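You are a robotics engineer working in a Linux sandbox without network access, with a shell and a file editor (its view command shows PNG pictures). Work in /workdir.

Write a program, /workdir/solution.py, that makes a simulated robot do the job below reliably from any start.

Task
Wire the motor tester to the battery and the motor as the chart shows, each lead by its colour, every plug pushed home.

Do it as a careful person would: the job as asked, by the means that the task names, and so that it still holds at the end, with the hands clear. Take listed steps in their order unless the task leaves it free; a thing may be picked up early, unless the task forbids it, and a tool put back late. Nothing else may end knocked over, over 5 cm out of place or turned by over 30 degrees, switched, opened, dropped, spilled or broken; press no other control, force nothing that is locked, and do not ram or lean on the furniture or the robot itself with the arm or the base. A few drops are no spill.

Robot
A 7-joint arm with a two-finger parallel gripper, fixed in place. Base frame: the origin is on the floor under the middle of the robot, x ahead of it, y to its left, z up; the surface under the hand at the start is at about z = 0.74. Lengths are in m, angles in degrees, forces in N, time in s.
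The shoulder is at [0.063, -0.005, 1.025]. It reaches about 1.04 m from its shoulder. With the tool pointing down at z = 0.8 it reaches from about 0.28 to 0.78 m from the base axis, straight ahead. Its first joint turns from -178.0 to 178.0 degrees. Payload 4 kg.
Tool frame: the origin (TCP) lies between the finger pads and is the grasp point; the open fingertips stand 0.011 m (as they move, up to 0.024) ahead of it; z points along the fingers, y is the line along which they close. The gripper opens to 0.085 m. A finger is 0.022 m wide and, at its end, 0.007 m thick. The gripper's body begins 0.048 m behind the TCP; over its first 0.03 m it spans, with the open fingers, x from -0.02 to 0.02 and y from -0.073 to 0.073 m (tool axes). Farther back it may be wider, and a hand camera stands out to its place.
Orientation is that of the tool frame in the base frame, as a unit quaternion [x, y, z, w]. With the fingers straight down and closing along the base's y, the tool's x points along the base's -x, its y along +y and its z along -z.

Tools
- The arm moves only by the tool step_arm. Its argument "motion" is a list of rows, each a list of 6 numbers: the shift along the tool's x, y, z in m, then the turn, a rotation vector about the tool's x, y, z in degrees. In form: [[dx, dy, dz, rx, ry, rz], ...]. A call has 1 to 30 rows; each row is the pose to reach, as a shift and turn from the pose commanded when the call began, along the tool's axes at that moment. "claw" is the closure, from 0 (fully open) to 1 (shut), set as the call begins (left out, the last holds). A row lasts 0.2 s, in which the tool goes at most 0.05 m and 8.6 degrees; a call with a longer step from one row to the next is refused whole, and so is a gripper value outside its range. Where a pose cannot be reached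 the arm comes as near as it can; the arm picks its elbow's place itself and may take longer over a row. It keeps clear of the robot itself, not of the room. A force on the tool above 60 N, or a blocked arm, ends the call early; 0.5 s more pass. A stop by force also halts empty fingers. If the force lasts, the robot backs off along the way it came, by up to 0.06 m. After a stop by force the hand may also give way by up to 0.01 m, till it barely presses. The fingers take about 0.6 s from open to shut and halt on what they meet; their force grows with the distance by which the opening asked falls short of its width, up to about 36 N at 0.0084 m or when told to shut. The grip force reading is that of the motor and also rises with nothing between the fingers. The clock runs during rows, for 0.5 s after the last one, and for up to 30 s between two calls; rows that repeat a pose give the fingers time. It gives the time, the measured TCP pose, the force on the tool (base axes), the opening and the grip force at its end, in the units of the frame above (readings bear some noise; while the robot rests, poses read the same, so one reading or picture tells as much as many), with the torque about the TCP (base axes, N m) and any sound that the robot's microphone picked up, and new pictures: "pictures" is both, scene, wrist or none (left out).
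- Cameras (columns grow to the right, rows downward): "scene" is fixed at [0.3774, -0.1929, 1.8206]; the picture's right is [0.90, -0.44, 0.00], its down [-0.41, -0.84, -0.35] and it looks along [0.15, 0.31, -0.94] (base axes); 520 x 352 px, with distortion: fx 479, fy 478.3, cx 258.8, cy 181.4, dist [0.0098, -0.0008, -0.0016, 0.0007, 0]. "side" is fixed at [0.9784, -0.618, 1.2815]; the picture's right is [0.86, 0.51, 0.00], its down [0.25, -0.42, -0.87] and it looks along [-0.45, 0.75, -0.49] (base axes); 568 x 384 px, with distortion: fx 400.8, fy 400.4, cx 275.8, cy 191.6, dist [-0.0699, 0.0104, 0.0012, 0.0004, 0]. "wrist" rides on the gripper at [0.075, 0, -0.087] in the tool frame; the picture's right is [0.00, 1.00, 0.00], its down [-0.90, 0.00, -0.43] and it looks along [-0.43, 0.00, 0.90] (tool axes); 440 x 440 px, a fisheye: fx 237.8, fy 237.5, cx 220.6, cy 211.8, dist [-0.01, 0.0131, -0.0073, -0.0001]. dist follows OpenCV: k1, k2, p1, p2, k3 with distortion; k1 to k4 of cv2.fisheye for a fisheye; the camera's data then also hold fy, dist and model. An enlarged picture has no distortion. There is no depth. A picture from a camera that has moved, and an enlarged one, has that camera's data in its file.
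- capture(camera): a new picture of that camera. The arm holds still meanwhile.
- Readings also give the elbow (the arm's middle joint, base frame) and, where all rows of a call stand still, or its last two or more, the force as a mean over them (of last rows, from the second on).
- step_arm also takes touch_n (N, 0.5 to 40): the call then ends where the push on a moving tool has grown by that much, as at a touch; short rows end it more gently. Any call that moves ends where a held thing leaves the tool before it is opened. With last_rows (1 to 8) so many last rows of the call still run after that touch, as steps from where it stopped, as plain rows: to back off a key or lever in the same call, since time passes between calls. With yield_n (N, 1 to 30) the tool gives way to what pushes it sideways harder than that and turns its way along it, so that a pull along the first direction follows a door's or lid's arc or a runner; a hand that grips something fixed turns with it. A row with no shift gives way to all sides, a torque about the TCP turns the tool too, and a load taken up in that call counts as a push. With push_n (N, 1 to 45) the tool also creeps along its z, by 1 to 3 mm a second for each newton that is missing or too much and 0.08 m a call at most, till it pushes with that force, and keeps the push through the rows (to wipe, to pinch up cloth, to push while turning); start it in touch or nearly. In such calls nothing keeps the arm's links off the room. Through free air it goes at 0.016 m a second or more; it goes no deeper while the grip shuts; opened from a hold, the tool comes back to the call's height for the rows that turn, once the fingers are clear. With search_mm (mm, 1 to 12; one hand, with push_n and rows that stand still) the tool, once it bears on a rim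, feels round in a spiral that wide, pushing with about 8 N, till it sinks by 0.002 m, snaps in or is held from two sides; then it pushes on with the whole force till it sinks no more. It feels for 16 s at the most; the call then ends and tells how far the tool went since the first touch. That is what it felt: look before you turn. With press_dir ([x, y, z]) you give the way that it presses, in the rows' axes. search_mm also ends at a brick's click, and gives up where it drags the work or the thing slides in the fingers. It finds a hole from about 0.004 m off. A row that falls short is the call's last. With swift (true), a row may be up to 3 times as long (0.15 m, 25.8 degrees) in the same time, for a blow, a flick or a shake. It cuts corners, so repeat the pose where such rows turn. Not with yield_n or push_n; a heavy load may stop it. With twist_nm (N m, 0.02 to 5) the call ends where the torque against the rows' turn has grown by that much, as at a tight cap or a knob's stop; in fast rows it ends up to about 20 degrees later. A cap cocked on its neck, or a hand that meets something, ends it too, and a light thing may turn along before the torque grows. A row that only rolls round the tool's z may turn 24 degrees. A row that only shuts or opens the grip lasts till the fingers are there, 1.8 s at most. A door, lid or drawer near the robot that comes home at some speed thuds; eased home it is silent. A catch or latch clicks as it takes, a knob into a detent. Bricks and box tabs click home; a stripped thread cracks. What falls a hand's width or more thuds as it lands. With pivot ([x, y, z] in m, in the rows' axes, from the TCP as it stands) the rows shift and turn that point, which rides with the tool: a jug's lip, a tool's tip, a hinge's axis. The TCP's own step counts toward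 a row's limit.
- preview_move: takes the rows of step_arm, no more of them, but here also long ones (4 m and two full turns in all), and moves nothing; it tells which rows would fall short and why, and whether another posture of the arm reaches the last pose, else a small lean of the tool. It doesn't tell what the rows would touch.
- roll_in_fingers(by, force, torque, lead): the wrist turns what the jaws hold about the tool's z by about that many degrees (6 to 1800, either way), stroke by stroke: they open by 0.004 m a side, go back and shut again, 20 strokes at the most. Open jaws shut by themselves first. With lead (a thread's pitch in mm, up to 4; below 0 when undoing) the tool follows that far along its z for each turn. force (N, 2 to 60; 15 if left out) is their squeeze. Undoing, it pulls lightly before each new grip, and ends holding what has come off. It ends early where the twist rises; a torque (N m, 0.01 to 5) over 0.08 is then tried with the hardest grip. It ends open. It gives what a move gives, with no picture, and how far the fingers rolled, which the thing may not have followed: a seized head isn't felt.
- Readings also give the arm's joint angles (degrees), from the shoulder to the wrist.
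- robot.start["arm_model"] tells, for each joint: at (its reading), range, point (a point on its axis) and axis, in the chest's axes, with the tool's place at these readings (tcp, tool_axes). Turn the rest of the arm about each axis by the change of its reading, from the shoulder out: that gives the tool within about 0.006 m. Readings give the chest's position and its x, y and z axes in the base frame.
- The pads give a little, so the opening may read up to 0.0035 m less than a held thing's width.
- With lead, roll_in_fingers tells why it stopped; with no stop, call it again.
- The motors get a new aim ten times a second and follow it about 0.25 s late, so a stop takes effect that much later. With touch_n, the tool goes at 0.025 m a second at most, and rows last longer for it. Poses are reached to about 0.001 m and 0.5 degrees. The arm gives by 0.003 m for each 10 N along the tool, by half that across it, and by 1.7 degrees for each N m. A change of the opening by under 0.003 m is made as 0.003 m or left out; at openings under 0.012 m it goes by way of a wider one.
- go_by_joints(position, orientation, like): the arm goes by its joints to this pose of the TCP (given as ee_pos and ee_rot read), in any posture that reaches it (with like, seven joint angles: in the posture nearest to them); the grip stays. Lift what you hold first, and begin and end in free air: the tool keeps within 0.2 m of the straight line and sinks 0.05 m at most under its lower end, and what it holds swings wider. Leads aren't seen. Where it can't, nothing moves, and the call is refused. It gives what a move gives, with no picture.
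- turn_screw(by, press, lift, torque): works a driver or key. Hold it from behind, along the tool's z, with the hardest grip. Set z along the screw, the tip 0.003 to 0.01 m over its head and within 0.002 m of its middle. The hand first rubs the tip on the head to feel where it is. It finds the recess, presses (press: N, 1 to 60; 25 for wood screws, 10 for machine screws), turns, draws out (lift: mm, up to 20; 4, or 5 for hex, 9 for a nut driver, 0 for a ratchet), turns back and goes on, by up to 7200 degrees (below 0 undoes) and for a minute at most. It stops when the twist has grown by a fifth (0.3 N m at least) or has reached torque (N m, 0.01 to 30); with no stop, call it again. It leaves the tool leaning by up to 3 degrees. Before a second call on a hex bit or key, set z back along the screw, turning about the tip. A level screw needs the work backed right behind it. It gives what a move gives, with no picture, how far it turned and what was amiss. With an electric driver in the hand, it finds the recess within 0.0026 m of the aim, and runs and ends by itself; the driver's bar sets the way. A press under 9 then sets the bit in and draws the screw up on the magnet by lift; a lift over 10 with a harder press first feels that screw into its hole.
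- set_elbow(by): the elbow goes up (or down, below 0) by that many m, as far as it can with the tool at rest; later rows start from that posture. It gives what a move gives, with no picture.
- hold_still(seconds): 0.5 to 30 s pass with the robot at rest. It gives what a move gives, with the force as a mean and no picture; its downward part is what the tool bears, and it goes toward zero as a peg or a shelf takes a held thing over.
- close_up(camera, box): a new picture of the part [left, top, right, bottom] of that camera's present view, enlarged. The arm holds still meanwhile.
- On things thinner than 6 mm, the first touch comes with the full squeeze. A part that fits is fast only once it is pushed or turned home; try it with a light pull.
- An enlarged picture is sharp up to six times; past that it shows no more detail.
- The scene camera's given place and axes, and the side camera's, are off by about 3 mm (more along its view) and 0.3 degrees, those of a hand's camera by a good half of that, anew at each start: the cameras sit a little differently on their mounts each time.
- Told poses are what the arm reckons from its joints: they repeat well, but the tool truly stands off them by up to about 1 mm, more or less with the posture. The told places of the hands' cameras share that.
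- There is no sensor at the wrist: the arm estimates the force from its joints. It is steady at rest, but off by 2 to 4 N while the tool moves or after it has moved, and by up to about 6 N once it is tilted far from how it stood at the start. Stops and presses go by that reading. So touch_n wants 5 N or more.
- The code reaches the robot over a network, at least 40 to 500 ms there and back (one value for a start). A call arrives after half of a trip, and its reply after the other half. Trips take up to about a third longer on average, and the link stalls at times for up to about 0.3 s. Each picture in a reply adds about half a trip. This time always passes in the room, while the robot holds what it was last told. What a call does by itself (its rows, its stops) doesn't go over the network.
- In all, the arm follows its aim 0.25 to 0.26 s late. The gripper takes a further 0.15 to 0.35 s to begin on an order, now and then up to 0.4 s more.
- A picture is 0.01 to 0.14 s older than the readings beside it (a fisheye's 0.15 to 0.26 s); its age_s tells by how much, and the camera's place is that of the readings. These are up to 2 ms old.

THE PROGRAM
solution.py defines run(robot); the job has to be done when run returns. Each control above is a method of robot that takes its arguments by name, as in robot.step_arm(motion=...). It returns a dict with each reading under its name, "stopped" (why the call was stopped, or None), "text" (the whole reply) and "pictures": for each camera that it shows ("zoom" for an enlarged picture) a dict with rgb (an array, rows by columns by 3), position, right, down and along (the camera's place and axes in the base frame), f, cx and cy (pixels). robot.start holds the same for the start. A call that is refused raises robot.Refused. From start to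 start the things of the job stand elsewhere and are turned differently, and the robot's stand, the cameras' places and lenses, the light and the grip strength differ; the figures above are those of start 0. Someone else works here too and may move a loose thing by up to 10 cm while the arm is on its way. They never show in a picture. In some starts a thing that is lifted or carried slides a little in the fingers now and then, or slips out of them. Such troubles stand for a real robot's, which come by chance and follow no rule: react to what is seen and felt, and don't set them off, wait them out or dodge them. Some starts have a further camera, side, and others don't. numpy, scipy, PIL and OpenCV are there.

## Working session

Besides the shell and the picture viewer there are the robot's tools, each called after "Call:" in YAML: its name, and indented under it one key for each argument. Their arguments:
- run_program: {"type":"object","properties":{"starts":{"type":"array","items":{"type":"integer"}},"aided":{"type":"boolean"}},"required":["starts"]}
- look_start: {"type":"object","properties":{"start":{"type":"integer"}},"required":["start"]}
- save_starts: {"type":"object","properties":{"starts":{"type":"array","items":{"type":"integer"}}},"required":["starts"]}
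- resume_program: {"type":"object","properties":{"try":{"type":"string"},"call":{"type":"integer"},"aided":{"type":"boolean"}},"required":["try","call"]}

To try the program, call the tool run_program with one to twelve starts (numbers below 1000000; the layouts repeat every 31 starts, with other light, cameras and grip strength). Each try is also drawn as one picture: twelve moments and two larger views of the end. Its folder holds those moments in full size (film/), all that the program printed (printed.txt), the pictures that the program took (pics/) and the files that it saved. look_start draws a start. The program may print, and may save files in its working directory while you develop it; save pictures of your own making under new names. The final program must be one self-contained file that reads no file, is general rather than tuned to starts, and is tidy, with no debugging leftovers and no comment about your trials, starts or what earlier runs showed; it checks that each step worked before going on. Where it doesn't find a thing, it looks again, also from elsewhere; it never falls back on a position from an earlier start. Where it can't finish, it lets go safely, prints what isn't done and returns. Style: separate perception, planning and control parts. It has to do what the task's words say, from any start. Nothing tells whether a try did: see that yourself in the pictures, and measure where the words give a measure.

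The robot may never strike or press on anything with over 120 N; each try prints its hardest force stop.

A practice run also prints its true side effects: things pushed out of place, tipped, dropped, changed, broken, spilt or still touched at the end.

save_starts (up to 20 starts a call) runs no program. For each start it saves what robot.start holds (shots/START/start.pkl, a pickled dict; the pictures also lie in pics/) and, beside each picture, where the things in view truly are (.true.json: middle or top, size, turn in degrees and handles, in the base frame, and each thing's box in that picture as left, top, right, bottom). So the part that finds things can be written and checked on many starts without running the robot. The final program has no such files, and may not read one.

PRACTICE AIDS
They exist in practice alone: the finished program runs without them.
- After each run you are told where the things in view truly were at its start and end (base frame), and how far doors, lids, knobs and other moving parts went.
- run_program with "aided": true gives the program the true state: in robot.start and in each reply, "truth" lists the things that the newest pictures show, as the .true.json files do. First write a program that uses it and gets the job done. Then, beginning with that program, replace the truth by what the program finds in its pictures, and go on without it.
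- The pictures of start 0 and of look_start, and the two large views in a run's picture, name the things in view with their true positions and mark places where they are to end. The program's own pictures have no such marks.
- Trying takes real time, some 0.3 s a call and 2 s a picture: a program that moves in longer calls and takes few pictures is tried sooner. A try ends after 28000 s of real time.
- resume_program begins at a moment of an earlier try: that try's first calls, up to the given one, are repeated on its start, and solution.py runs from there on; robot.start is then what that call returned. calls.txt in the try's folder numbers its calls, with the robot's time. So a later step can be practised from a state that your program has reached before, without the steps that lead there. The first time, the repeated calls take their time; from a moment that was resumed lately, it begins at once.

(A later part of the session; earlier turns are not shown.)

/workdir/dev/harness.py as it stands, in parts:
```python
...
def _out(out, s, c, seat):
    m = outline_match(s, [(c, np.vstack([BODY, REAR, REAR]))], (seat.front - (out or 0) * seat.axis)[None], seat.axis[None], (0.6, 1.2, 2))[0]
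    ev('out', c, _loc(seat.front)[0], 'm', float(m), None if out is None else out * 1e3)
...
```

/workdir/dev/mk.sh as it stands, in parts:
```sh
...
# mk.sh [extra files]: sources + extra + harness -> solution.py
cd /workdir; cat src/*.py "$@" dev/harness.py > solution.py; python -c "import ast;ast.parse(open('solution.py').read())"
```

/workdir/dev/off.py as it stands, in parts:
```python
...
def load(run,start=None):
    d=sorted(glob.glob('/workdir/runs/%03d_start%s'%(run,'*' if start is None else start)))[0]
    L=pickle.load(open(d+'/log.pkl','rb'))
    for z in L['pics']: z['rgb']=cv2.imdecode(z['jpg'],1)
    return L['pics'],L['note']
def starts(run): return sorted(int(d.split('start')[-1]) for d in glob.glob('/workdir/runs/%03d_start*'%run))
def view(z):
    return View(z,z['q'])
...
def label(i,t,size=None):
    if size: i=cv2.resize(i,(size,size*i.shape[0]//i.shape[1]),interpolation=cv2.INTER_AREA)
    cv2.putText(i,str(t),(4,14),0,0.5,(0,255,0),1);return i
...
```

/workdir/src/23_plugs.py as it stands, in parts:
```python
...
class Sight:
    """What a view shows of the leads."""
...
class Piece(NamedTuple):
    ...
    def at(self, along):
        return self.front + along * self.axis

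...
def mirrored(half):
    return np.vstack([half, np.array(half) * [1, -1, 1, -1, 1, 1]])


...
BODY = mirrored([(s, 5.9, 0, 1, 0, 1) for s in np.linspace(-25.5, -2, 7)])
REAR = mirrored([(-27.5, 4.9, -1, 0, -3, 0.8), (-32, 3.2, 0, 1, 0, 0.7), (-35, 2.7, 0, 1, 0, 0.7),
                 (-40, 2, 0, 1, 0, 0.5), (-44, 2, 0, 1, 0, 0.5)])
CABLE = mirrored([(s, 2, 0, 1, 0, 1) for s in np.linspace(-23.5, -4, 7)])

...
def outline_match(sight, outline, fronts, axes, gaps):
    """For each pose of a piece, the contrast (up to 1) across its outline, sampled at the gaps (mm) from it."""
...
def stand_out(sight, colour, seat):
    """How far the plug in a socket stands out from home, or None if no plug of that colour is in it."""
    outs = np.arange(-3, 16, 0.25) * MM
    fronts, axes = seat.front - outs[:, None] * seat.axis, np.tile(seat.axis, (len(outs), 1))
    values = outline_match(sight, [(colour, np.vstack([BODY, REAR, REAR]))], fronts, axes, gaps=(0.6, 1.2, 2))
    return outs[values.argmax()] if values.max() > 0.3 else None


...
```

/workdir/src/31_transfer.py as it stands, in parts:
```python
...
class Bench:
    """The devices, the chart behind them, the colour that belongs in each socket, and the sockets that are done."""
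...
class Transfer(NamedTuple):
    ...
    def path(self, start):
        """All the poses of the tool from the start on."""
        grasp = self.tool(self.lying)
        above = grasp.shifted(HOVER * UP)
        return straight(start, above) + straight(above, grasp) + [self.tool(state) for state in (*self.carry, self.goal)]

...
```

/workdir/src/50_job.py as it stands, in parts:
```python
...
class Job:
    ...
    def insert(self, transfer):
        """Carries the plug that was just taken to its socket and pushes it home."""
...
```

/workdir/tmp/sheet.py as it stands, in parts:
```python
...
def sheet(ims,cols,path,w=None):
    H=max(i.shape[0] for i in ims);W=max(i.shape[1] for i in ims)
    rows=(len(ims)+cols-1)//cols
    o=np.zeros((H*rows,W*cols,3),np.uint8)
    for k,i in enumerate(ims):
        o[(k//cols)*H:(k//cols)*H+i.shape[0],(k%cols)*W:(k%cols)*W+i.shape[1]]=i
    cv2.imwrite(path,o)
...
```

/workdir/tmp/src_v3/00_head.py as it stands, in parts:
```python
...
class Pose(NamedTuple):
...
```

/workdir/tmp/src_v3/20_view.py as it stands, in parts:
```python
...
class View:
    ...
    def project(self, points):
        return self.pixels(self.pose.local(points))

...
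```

```bash
cd /workdir && python -m dev.sum 27 '*' 14
```

```text
027_start29 attempts 15 drags 5 none 2 snaps 10
    blue 7 [297|523|p103] REFUSED go_by_joints it found no way there; nothing moved [14, 6, 58, 101, -6, 75, 45] [-96, 29, -101, 109, -143, -85, 48]
027_start62 attempts 13 drags 3 none 0 snaps 10
    blue 4 [83|149|p33] inspect cable ([349, -56, 2] h-179 p0 m0.62) was [349, -54, 2]
    orange 9 [225|443|p75] push 4 tip [-4.42, 0.1, -0.31] ang 0.4  |  w 11.7 [-6, 61, -16, 56, 9, 57, 39]
    orange 9 [226|446|p75] push 0 tip [3.32, 0.03, 3.48] ang 2.5 heard: snap | None w 11.7 [-4, 64, -16, 49, 9, 63, 38]
027_start63 attempts 14 drags 3 none 0 snaps 10
    black 1 [392|711|p123] push 4 tip [-7.02, 4.37, 4.0] ang 0.7  | None w 11.7 [66, 59, -26, 83, 75, 72, 42]
    black 1 [393|713|p123] push 0 tip [2.9, 3.91, 11.1] ang 1.5  | None w 11.7 [66, 61, -24, 83, 76, 73, 41]
    black 1 [393|713|p123] ODD put back 11.7
    black 1 [396|728|p123] STOP step_arm stopped in row 5: the force on the tool changed by as much as was asked; the commanded pose now lies on the row's line,  [-1.8, -0.1, 3.6]
    black 1 [396|728|p123] TROUBLE the plug does not go in
027_start64 attempts 11 drags 1 none 0 snaps 10
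    red 0 [380|658|p112] out black -164 m 0.67 10.25
027_start65 attempts 13 drags 2 none 1 snaps 10
    red 2 [327|609|p113] STOP step_arm stopped in row 4: the held thing left the tool; the commanded pose is now the measured one [2.4, 0.0, -0.5]
    red 2 [327|609|p113] ODD put back 0.0
    red 2 [327|609|p113] TROUBLE the carry was cut short: stopped in row 4: the held thing left the tool; the commanded pose is now the measured one
027_start66 attempts 13 drags 2 none 0 snaps 10
    black 1 [357|731|p109] push 4 tip [-10.24, -3.82, 1.22] ang 1.1  | None w 11.7 [81, 63, 29, 72, 28, 46, 77]
    black 1 [358|734|p109] push 0 tip [3.84, -2.34, 3.58] ang 1.9  | None w 11.7 [82, 65, 30, 71, 29, 45, 75]
    black 1 [358|734|p109] ODD put back 11.7
    black 1 [361|748|p109] TROUBLE the plug does not go in
027_start69 attempts 12 drags 2 none 0 snaps 10
    red 0 [393|750|p114] out black -164 m 0.65 1.5
027_start70 attempts 15 drags 5 none 1 snaps 10
    orange 6 [319|627|p109] push 4 tip [-6.9, 0.11, 0.24] ang 1.7  |  w 11.5 [-53, 49, -50, 108, 55, 41, -28]
    orange 6 [320|630|p109] push 0 tip [-0.1, 0.22, 2.96] ang 3.7 heard: snap | None w 11.5 [-51, 50, -50, 104, 53, 45, -25]
    orange 9 [345|684|p115] push 4 tip [-7.48, -0.17, -0.83] ang 1.8  |  w 11.5 [-74, 68, -71, 87, 68, 65, -8]
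    black 3 [406|795|p135] REFUSED go_by_joints it found no way there; nothing moved [-44, 32, -104, 104, 31, 85, -65] [-43, 33, -104, 110, -144, -90, 21]
027_start71 attempts 15 drags 5 none 2 snaps 10
027_start72 attempts 12 drags 2 none 1 snaps 10
    red 2 [330|603|p113] push 4 tip [-4.56, -0.57, -0.04] ang 0.2  |  w 11.6 [48, 40, -2, 102, 4, 28, -7]
    red 2 [331|606|p113] push 0 tip [1.01, -0.58, 2.35] ang 2.2 heard: snap | None w 11.6 [48, 42, -2, 98, 4, 32, -7]
    black 3 [368|677|p127] push 4 tip [-6.69, -0.35, -1.53] ang 1.4  |  w 11.6 [7, 68, -76, 100, -103, -68, 122]
027_start73 attempts 13 drags 3 none 2 snaps 10
```

```bash
cd /workdir && cat > tmp/w10.py <<'E'
import sys; sys.path.insert(0,'/workdir')
from dev.off import *
ims=[]
for run in map(int,sys.argv[1:]):
  for s in starts(run):
    pics,note=load(run,s);bench=Bench({k:Pose(*v) for k,v in note['poses'].items()})
    for z in pics:
        if 'examine' in z['stack'] and np.linalg.norm(bench.sockets[1].seat.front-z['point'])<.07:
            v=view(z);si=Sight(v);so=bench.sockets[1];c=tuple(v.project(so.seat.at(-.025)))
            a=cv2.resize(cv2.getRectSubPix(bgr(z),(90,120),c),(180,240),interpolation=cv2.INTER_CUBIC)
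            b=cv2.resize(cv2.getRectSubPix(cv2.cvtColor((si.maps['black']*255).astype(np.uint8),8),(90,120),c),(180,240))
            o=stand_out(si,'black',so.seat)
            ims.append(label(np.hstack([a,b]),f'{s} {o and round(o*1e3,1)}'))
sheet(ims,5,'tmp/a.png')
E
python tmp/w10.py 26 27; python - <<'E'
import pickle
for s,cs in ((63,(392,393,394,396)),(66,(357,358)),(62,(225,226))):
    n=pickle.load(open(f'/workdir/runs/027_start{s}/log.pkl','rb'))['note']
    for c,name,kw,text in n['log']:
        if c in cs: print(s,c,' | '.join(l for l in text.splitlines() if not l.startswith(('clock','ee_','joint','elbow','chest')))[:420])
E
grep -B6 -A1 "push 4 tip \[-7.02" runs/027_start63/ev.txt | cut -c1-170;  grep -B6 "push 4 tip \[-10.24" runs/027_start66/ev.txt | cut -c1-170
```

```text
63 392 contact_force: [-2.8, 5.2, 6.0] | mean force: [2.56, 0.5, 6.72] | torque: [-0.29, 0.03, 0.1] | width: 0.0117 | grasp_force: 25.8 | the tool went since the first touch: [0.0039, 0.0015, -0.008]
63 393 contact_force: [0.6, -1.4, 29.4] | mean force: [0.86, 0.07, 23.38] | torque: [-0.47, -0.09, 0.03] | width: 0.0117 | grasp_force: 25.7
63 394 contact_force: [2.0, 2.2, -1.9] | torque: [-0.45, 0.06, -0.09] | width: 0.0117 | grasp_force: 26.1
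63 396 contact_force: [-1.8, -0.1, 3.6] | torque: [0.25, 0.24, -0.05] | width: 0.0117 | grasp_force: 25.9 | stopped in row 5: the force on the tool changed by as much as was asked; the commanded pose now lies on the row's line, as far along as the tool got
66 357 contact_force: [4.3, -4.4, 8.1] | mean force: [-0.28, -2.1, 6.58] | torque: [0.34, -0.2, 0.18] | width: 0.0117 | grasp_force: 23.2 | the tool went since the first touch: [-0.0008, -0.0046, -0.0057]
66 358 contact_force: [2.6, -8.3, 30.7] | mean force: [4.23, -6.47, 21.88] | torque: [0.11, -0.36, 0.29] | width: 0.0117 | grasp_force: 22.3
62 225 contact_force: [-1.6, -1.4, 0.5] | mean force: [-7.08, -6.64, -0.71] | torque: [0.1, -0.1, 0.26] | width: 0.0117 | grasp_force: 26.3 | the tool went since the first touch: [0.0044, 0.0047, -0.0002] | stopped in row 10: it sank and bears again, or is held from two sides; the commanded pose is now the measured one
62 226 contact_force: [-25.4, -14.1, 4.4] | mean force: [-20.69, -11.34, 4.51] | torque: [-0.27, 0.44, 0.38] | width: 0.0117 | grasp_force: 25.5 | heard: snap
[367|649|p117] push 4 tip [-1.31, -0.21, 0.66] ang 1.4 heard: snap |  w 11.7 [17, 52, -49, 99, 56, 46, -46]
[369|652|p117] == attempt black 1
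[376|657|p121] survey 1 bla:[-294,-99]
[383|671|p123] inspect plug ([-293, -99, 6] h166 p0 m0.80) was [-294, -99, 6]
[387|679|p123] down err [0.16, 0.25, 0.27]
[387|679|p123] take tilt 45 open 20 sink 4.7 cost 2 turn 44 end 120 roll 0 w 11.7 to [-164, 44, 30] [15, 66, -51, 117, 32, 1, 50]
[392|711|p123] push 4 tip [-7.02, 4.37, 4.0] ang 0.7  | None w 11.7 [66, 59, -26, 83, 75, 72, 42]
[393|713|p123] push 0 tip [2.9, 3.91, 11.1] ang 1.5  | None w 11.7 [66, 61, -24, 83, 76, 73, 41]
[332|664|p103] push 4 tip [-0.65, 0.18, 1.14] ang 2.9 heard: snap |  w 11.7 [13, 63, -51, 72, 52, 60, -22]
[334|667|p103] == attempt black 1
[341|674|p107] survey 1 bla:[-305,-81]
[348|690|p109] inspect plug ([-305, -80, 6] h165 p0 m0.81) was [-305, -81, 6]
[352|698|p109] down err [0.47, 0.04, -0.83]
[352|698|p109] take tilt 45 open 20 sink 4.7 cost 1 turn 45 end 120 roll 0 w 11.7 to [-164, 44, 30] [24, 59, -23, 94, -49, 35, 128]
[357|731|p109] push 4 tip [-10.24, -3.82, 1.22] ang 1.1  | None w 11.7 [81, 63, 29, 72, 28, 46, 77]
```

View /workdir/tmp/a.png

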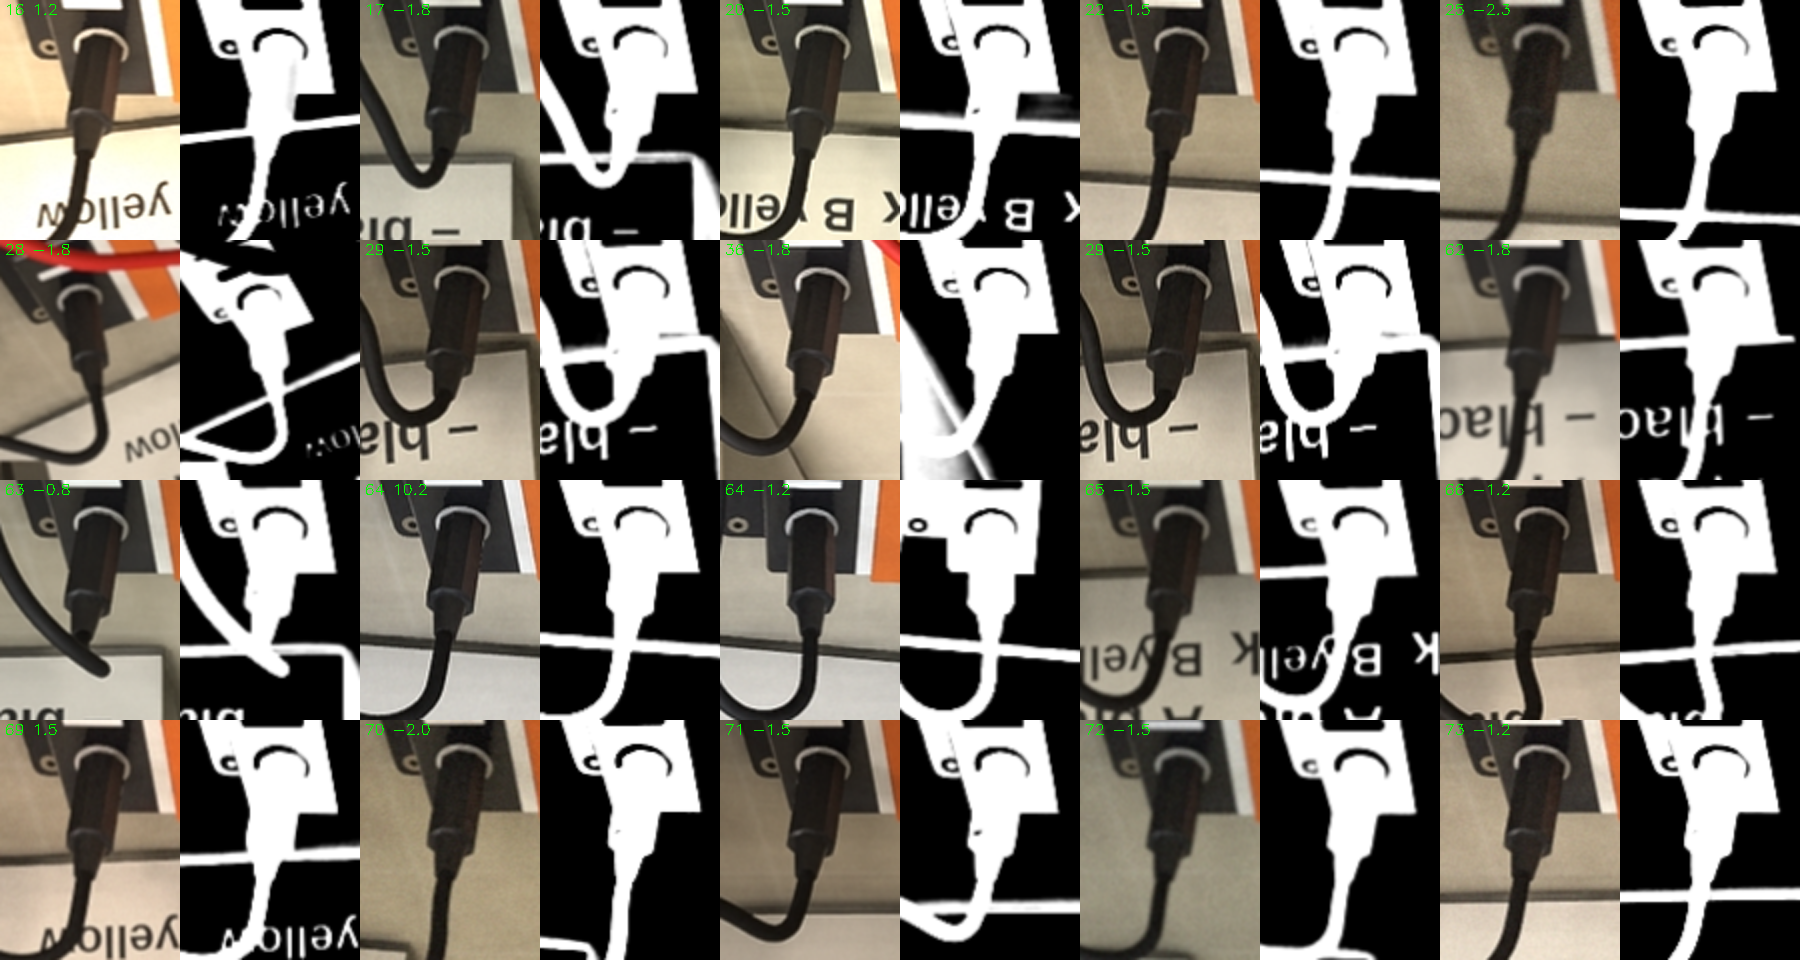

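```bash
cd /workdir && python - <<'E'
s=open('src/23_plugs.py').read()
s=s.replace("""    values = outline_match(sight, [(colour, np.vstack([BODY, REAR, REAR]))], fronts, axes, gaps=(0.6, 1.2, 2))
""","""    values = outline_match(sight, [(colour, SHOULDER)], fronts, axes, gaps=(0.6, 1.2, 2))
""")
s=s.replace("""CABLE = mirrored(""","""SHOULDER = mirrored([(s, 5.9, 0, 1, 0, 1) for s in (-20, -22.5, -25)]
                    + [(-26.7, 4.9, -1, 0, -1.5, 2), (-31, 3.3, 0, 1, 0, 1), (-34, 2.8, 0, 1, 0, 1)])
CABLE = mirrored(""")
open('src/23_plugs.py','w').write(s)
s=open('dev/harness.py').read()
s=s.replace("np.vstack([BODY, REAR, REAR])","SHOULDER")
open('dev/harness.py','w').write(s)
E
cat > dev/t_out.py <<'E'
from dev.off import *
from dev.t_plan import WIRING
R={k:[] for k in range(10)};R2={k:[] for k in range(10)};M={k:[] for k in range(10)};E=[]
for run in map(int,sys.argv[1:]):
  for s in starts(run):
    pics,note=load(run,s);bench=Bench({k:Pose(*v) for k,v in note['poses'].items()})
    for z in pics:
        if 'examine' in z['stack']:
            si=Sight(view(z))
            for k,so in enumerate(bench.sockets):
                if np.linalg.norm(so.seat.front-z['point'])<.095:
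                    o=stand_out(si,WIRING[k],so.seat);R[k].append(np.nan if o is None else o*1e3)
                    M[k].append(outline_match(si,[(WIRING[k],SHOULDER)],(so.seat.front-(o or 0)*so.seat.axis)[None],so.seat.axis[None],(.6,1.2,2))[0])
                    o=stand_out(si,WIRING[k],so.seat._replace(front=so.seat.at(.006)));R2[k].append(np.nan if o is None else o*1e3)
for k in R: print(k,WIRING[k],len(R[k]),np.percentile(R[k],[0,10,50,90,100]).round(2),'if 6 out',np.percentile(R2[k],[0,50,100]).round(2),'match',np.percentile(M[k],[0,50]).round(2))
E
python -m dev.t_out 26 27
```

```text
0 red 20 [0.25 0.73 0.88 1.25 1.5 ] if 6 out [6.25 6.88 7.5 ] match [0.81 0.96]
1 black 20 [-0.25  0.    0.5   1.    1.5 ] if 6 out [5.75 6.5  7.5 ] match [0.7  0.92]
2 red 19 [0.   0.25 0.5  0.8  1.  ] if 6 out [6.  6.5 7. ] match [0.85 0.9 ]
3 black 19 [-1.  -0.5  0.   0.5  0.5] if 6 out [5.  6.  6.5] match [0.38 0.64]
4 blue 19 [-0.25  0.    0.25  0.8   1.5 ] if 6 out [5.75 6.25 7.5 ] match [0.74 0.9 ]
5 yellow 19 [0.   0.25 1.   1.25 1.25] if 6 out [6.   7.   7.25] match [0.71 0.86]
6 orange 19 [-0.25  0.    0.25  0.55  0.75] if 6 out [5.75 6.25 6.75] match [0.75 0.91]
7 blue 19 [0.   0.   0.5  0.75 1.  ] if 6 out [6.  6.5 7. ] match [0.85 0.93]
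8 yellow 19 [0.5  0.75 1.   1.3  1.75] if 6 out [6.5  7.   7.75] match [0.76 0.85]
9 orange 19 [0.   0.25 0.5  0.8  1.  ] if 6 out [6.  6.5 7. ] match [0.84 0.92]
```

```bash
cd /workdir && wc -l src/*.py && cat src/00_head.py src/10_kin.py src/11_hand.py src/20_view.py
```

```text
  121 src/00_head.py
   62 src/10_kin.py
   37 src/11_hand.py
   60 src/20_view.py
  111 src/21_rings.py
   43 src/22_bench.py
  281 src/23_plugs.py
   25 src/24_chart.py
   78 src/30_plan.py
  351 src/31_transfer.py
   70 src/40_control.py
  308 src/50_job.py
 1547 total
"""Wire the motor tester to the battery and to the motor, as the chart shows.

Parts: geometry and models, perception, planning, control, and the job itself.
Lengths are in metres and angles in degrees.
"""
import functools
import itertools
import math
from collections import Counter
from typing import Callable, NamedTuple

import cv2
import numpy as np
from scipy.optimize import least_squares
from scipy.sparse.csgraph import shortest_path
from scipy.spatial.transform import Rotation

MM = 0.001
UP = np.array([0.0, 0.0, 1.0])
TABLE = 0.74
COLOURS = ("red", "orange", "yellow", "blue", "black")

# A plug, measured along its axis from the front of its body.
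PLUG_RADIUS = 5.7 * MM
PIN_LENGTH = 16 * MM
BODY_LENGTH = 27.5 * MM
SLEEVE_END = -36.5 * MM
CABLE_RADIUS = 2 * MM
LEAD_LENGTH = 0.275  # the least, from a plug's sleeve to the middle of the other plug

# The finger pads, in the tool frame, when nearly shut.
PAD_END = 23.5 * MM
PAD_HALF_WIDTH = 11 * MM
FULL_OPENING = 85 * MM

# The devices in their own frames (mm): x to the right, y to the back, z up from the table.
# "blocks" are boxes (x0, x1, y0, y1, height) that hold the device.
DEVICES = {
    "tester": dict(sockets=[(-82, 0, 34), (-47, 0, 34), (0, 0, 34), (35, 0, 34), (70, 0, 34)], inward=(0, 1, 0),
                   blocks=[(-104, 92, 0, 81, 62), (-119, 108, -2, 83, 5)]),
    "motor": dict(sockets=[(-35, 0, 34), (0, 0, 34), (35, 0, 34)], inward=(0, 1, 0),
                  blocks=[(-56, 56, 0, 31, 62), (-50, 42, 30, 77, 94), (-71, 71, -2, 79, 5)]),
    "battery": dict(sockets=[(-57, 0, 30), (57, 0, 30)], inward=(0, 0, -1),
                    blocks=[(-70, 70, -29, 21, 30), (-86, 86, -39, 32, 5)]),
}
RING_RADIUS = 7.5 * MM


class Trouble(Exception):
    """A step did not work."""


# ======================================================================================
# Geometry and models
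# ======================================================================================

class Pose(NamedTuple):
    p: np.ndarray
    R: np.ndarray

    def apply(self, points):
        return self.p + np.asarray(points) @ self.R.T

    def local(self, points):
        return (np.asarray(points) - self.p) @ self.R

    def shifted(self, by):
        return Pose(self.p + by, self.R)

    def then(self, other):
        return Pose(self.apply(other.p), self.R @ other.R)

    def inverse(self):
        return Pose(-self.p @ self.R, self.R.T)


def unit(v):
    return np.asarray(v, float) / np.linalg.norm(v, axis=-1, keepdims=True)


def level(heading):
    return np.array([math.cos(math.radians(heading)), math.sin(math.radians(heading)), 0.0])


def heading_of(v):
    return math.degrees(math.atan2(v[1], v[0]))


def wrap(angle):
    return (angle + 180) % 360 - 180


def excess(value, limit):
    return np.maximum(value - limit, 0)


def on_table(x, y, heading, z):
    return Pose(np.array([x, y, z]), np.column_stack([level(heading), level(heading + 90), UP]))


def hand_axes(heading, tilt, lean=0.0):
    """Tool axes: camera side to the heading, fingertips tilted that way, then leaned sideways."""
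    return Rotation.from_euler("ZXY", [heading, 180 + lean, tilt], degrees=True).as_matrix()


def turn_between(a, b):
    return Rotation.from_matrix(a.T @ b).as_rotvec(degrees=True)


def straight(a, b, step=0.03, turn=7.0):
    """Poses after a, up to b."""
    w = turn_between(a.R, b.R)
    n = max(1, math.ceil(np.linalg.norm(b.p - a.p) / step), math.ceil(np.linalg.norm(w) / turn))
    return [Pose(a.p + (b.p - a.p) * k / n, a.R @ Rotation.from_rotvec(w * k / n, degrees=True).as_matrix())
            for k in range(1, n + 1)]


def grid(*axes):
    return np.array(list(itertools.product(*axes)), float)


class Kinematics:
    """Forward and inverse kinematics of the arm, for batches of postures (degrees)."""

    def __init__(self, start):
        model = start["arm_model"]
        chest = np.array(start["chest position"])
        axes = np.array(start["chest axes"]).T
        self.zero = np.array(model["at"])
        self.low, self.high = np.array(model["range"]).T
        self.points = chest + np.array(model["point"]) @ axes.T
        self.axes = np.array([unit(axes @ a) for a in model["axis"]])
        self.tcp = chest + axes @ model["tcp"]
        self.tool = axes @ np.array(model["tool_axes"]).T
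        self.skew = np.array([np.cross(np.eye(3), a) for a in self.axes])

    def forward(self, q):
        """Tool position, tool axes, joint points and joint axes."""
        angle = np.radians(q - self.zero)[:, :, None, None]
        turns = np.eye(3) + np.sin(angle) * self.skew + (1 - np.cos(angle)) * (self.skew @ self.skew)
        R, t = np.tile(np.eye(3), (len(q), 1, 1)), np.zeros((len(q), 3))
        points, axes = np.zeros((2, len(q), 7, 3))
        for j in range(7):
            points[:, j], axes[:, j] = R @ self.points[j] + t, R @ self.axes[j]
            R = R @ turns[:, j]
            t = points[:, j] - R @ self.points[j]
        return R @ self.tcp + t, R @ self.tool, points, axes

    def solve(self, q, p, R, rounds):
        """Least-motion steps to the pose; gives the postures and whether they reach it."""
        for k in range(rounds + 1):
            at, tool, points, axes = self.forward(q)
            error = np.hstack([p - at, 0.3 * Rotation.from_matrix(R @ tool.transpose(0, 2, 1)).as_rotvec()])
            if k == rounds:
                return q, np.linalg.norm(error, axis=1) < 0.002
            J = np.concatenate([np.cross(axes, at[:, None] - points), 0.3 * axes], axis=2)
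            J *= np.clip(self.margin(q) / 20, 0.15, 1)[:, :, None]
            gram = J.transpose(0, 2, 1) @ J + 1e-4 * np.eye(6)
            step = np.degrees(J @ np.linalg.solve(gram, error[:, :, None]))[:, :, 0]
            step *= np.clip(self.margin(q) / 20, 0.15, 1)
            step /= np.maximum(1, np.abs(step).max(axis=1, keepdims=True) / 25)
            q = np.clip(q + step, self.low, self.high)

    def drift(self, q, offsets):
        """What takes the hand from where the readings put it to where it is, if they are off by the offsets."""
        p, R, _, _ = self.forward(np.array([q + offsets, q]))
        return Pose(p[0], R[0]).then(Pose(p[1], R[1]).inverse())

    def margin(self, q):
        return np.minimum(q - self.low, self.high - q)

    def postures(self, p, R):
        """Postures that reach the pose, with the elbow and the wrist set in different ways."""
        azimuth = math.degrees(math.atan2(p[1], p[0] - self.points[0, 0]))
        seeds = np.array([[azimuth + 0.6 * swing, 40, swing, 90, roll, bend, spin]
                          for swing in (0, -35, 35, -70, 70)
                          for roll, bend in ((-0.7 * swing, 60), (math.copysign(180, swing) - 0.7 * swing, -60))
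                          for spin in (-120, 0, 120)], float)
        q, reached = self.solve(np.clip(seeds, self.low + 10, self.high - 10), p, R, 25)
        q = q[reached]
        return q[[k for k in range(len(q)) if not (np.abs(q[:k] - q[k]).max(axis=1) < 15).any()]]


class Block(NamedTuple):
    """A box between two corners that are given in the frame of its pose."""
    pose: Pose
    low: np.ndarray
    high: np.ndarray

    def distance(self, points):
        local = self.pose.local(points)
        gaps = np.maximum(self.low - local, local - self.high)
        return np.linalg.norm(np.maximum(gaps, 0), axis=-1) + np.minimum(gaps.max(axis=-1), 0)

    def corners(self):
        return self.pose.apply(grid(*zip(self.low, self.high)))


def block(pose, x0, x1, y0, y1, z0, z1):
    """A block with its bounds in mm."""
    return Block(pose, np.array([x0, y0, z0]) * MM, np.array([x1, y1, z1]) * MM)


def clearance(points, blocks):
    return min((b.distance(points).min() for b in blocks), default=math.inf)


@functools.cache
def hand_points(opening):
    """Points on the outside of the fingers, the gripper's body and the cameras, in the tool frame."""
    half, points = opening / MM / 2, []
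    for z in (23.5, 19.5, 13, 7, 1, -5, -10, -15, -20, -28, -36, -46, -58, -70, -82):
        wide = np.interp(z, (-46, -36, -5, 1), (20, 14, 14, 11))
        outer = np.interp(z, (-82, -70, -20, -5, 19.5, 23.5), (45, 66, half + 33, half + 15, half + 14, half + 7))
        points.append(grid((-wide, 0, wide), (-outer, -half, half, outer), (z,)))
    points.append([[*(47 * level(angle)[:2]), z] for angle in range(0, 360, 30) for z in range(-95, -200, -25)])
    points.append(grid((-57, -33), (-15, 0, 15), (-75, -98, -122)))
    points.append(grid((60, 79, 98), (-20, 0, 20), (-78, -100, -122)))
    points.append(grid((35, 58, 82), (-47, -24, 0, 24, 47), (-128, -152, -175)))
    return np.vstack(points) * MM
# ======================================================================================
# Perception
# ======================================================================================

class View:
    """A picture with its camera; the camera's frame has x to the right, y down, z ahead."""

    def __init__(self, picture, joints=None):
        self.joints = joints
        axes = np.column_stack([picture[key] for key in ("right", "down", "along")])
        self.rgb = np.asarray(picture["rgb"])
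        self.pose = Pose(np.array(picture["position"], float), Rotation.from_matrix(axes).as_matrix())
        self.focal = np.array([picture["f"], picture.get("fy", picture["f"])], float)
        self.centre = np.array([picture["cx"], picture["cy"]], float)
        self.fisheye = picture["dist"] if picture.get("model") == "fisheye" else None

    def pixels(self, local):
        """Pixels of points that are given in the camera's frame."""
        xy, z = local[..., :2], local[..., 2:]
        if self.fisheye is None:
            return self.centre + self.focal * xy / np.maximum(z, 1e-6)
        r = np.maximum(np.linalg.norm(xy, axis=-1, keepdims=True), 1e-9)
        angle = np.arctan2(r, z)
        return self.centre + self.focal * xy / r * angle * np.polyval([*self.fisheye[::-1], 1], angle ** 2)

    def project(self, points):
        return self.pixels(self.pose.local(points))

    def inside(self, pixels, border=1):
        return ((pixels >= border) & (pixels < np.array(self.rgb.shape[1::-1]) - 1 - border)).all(axis=-1)

    def on_plane(self, pixels, z):
        """Where the rays of an undistorted picture meet the level z."""
        xy = (np.asarray(pixels, float) - self.centre) / self.focal
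        rays = np.concatenate([xy, np.ones_like(xy[..., :1])], axis=-1) @ self.pose.R.T
        return self.pose.p + rays * (z - self.pose.p[2]) / np.minimum(rays[..., 2:], -1e-6)

    def covered(self, blocks):
        """The mask of the pixels that the blocks hide."""
        mask = np.zeros(self.rgb.shape[:2], np.uint8)
        for corners in (b.corners() for b in blocks):
            if self.pose.local(corners)[:, 2].min() > 0.02:
                cv2.fillConvexPoly(mask, cv2.convexHull(self.project(corners).round().astype(np.int32)), 1)
        return mask > 0


def sample(image, pixels):
    """Bilinear samples at pixels of any shape."""
    flat = np.asarray(pixels, np.float32).reshape(-1, 2)
    padded = np.zeros((-(-len(flat) // 1024) * 1024, 2), np.float32)
    padded[:len(flat)] = flat
    values = cv2.remap(image, padded.reshape(-1, 1024, 2), None, cv2.INTER_LINEAR, borderMode=cv2.BORDER_REPLICATE)
    return values.reshape(-1, *image.shape[2:])[:len(flat)].reshape(*np.shape(pixels)[:-1], *image.shape[2:])


def disc(radius):
    size = 2 * max(1, round(radius)) + 1
    return cv2.getStructuringElement(cv2.MORPH_ELLIPSE, (size, size))
```

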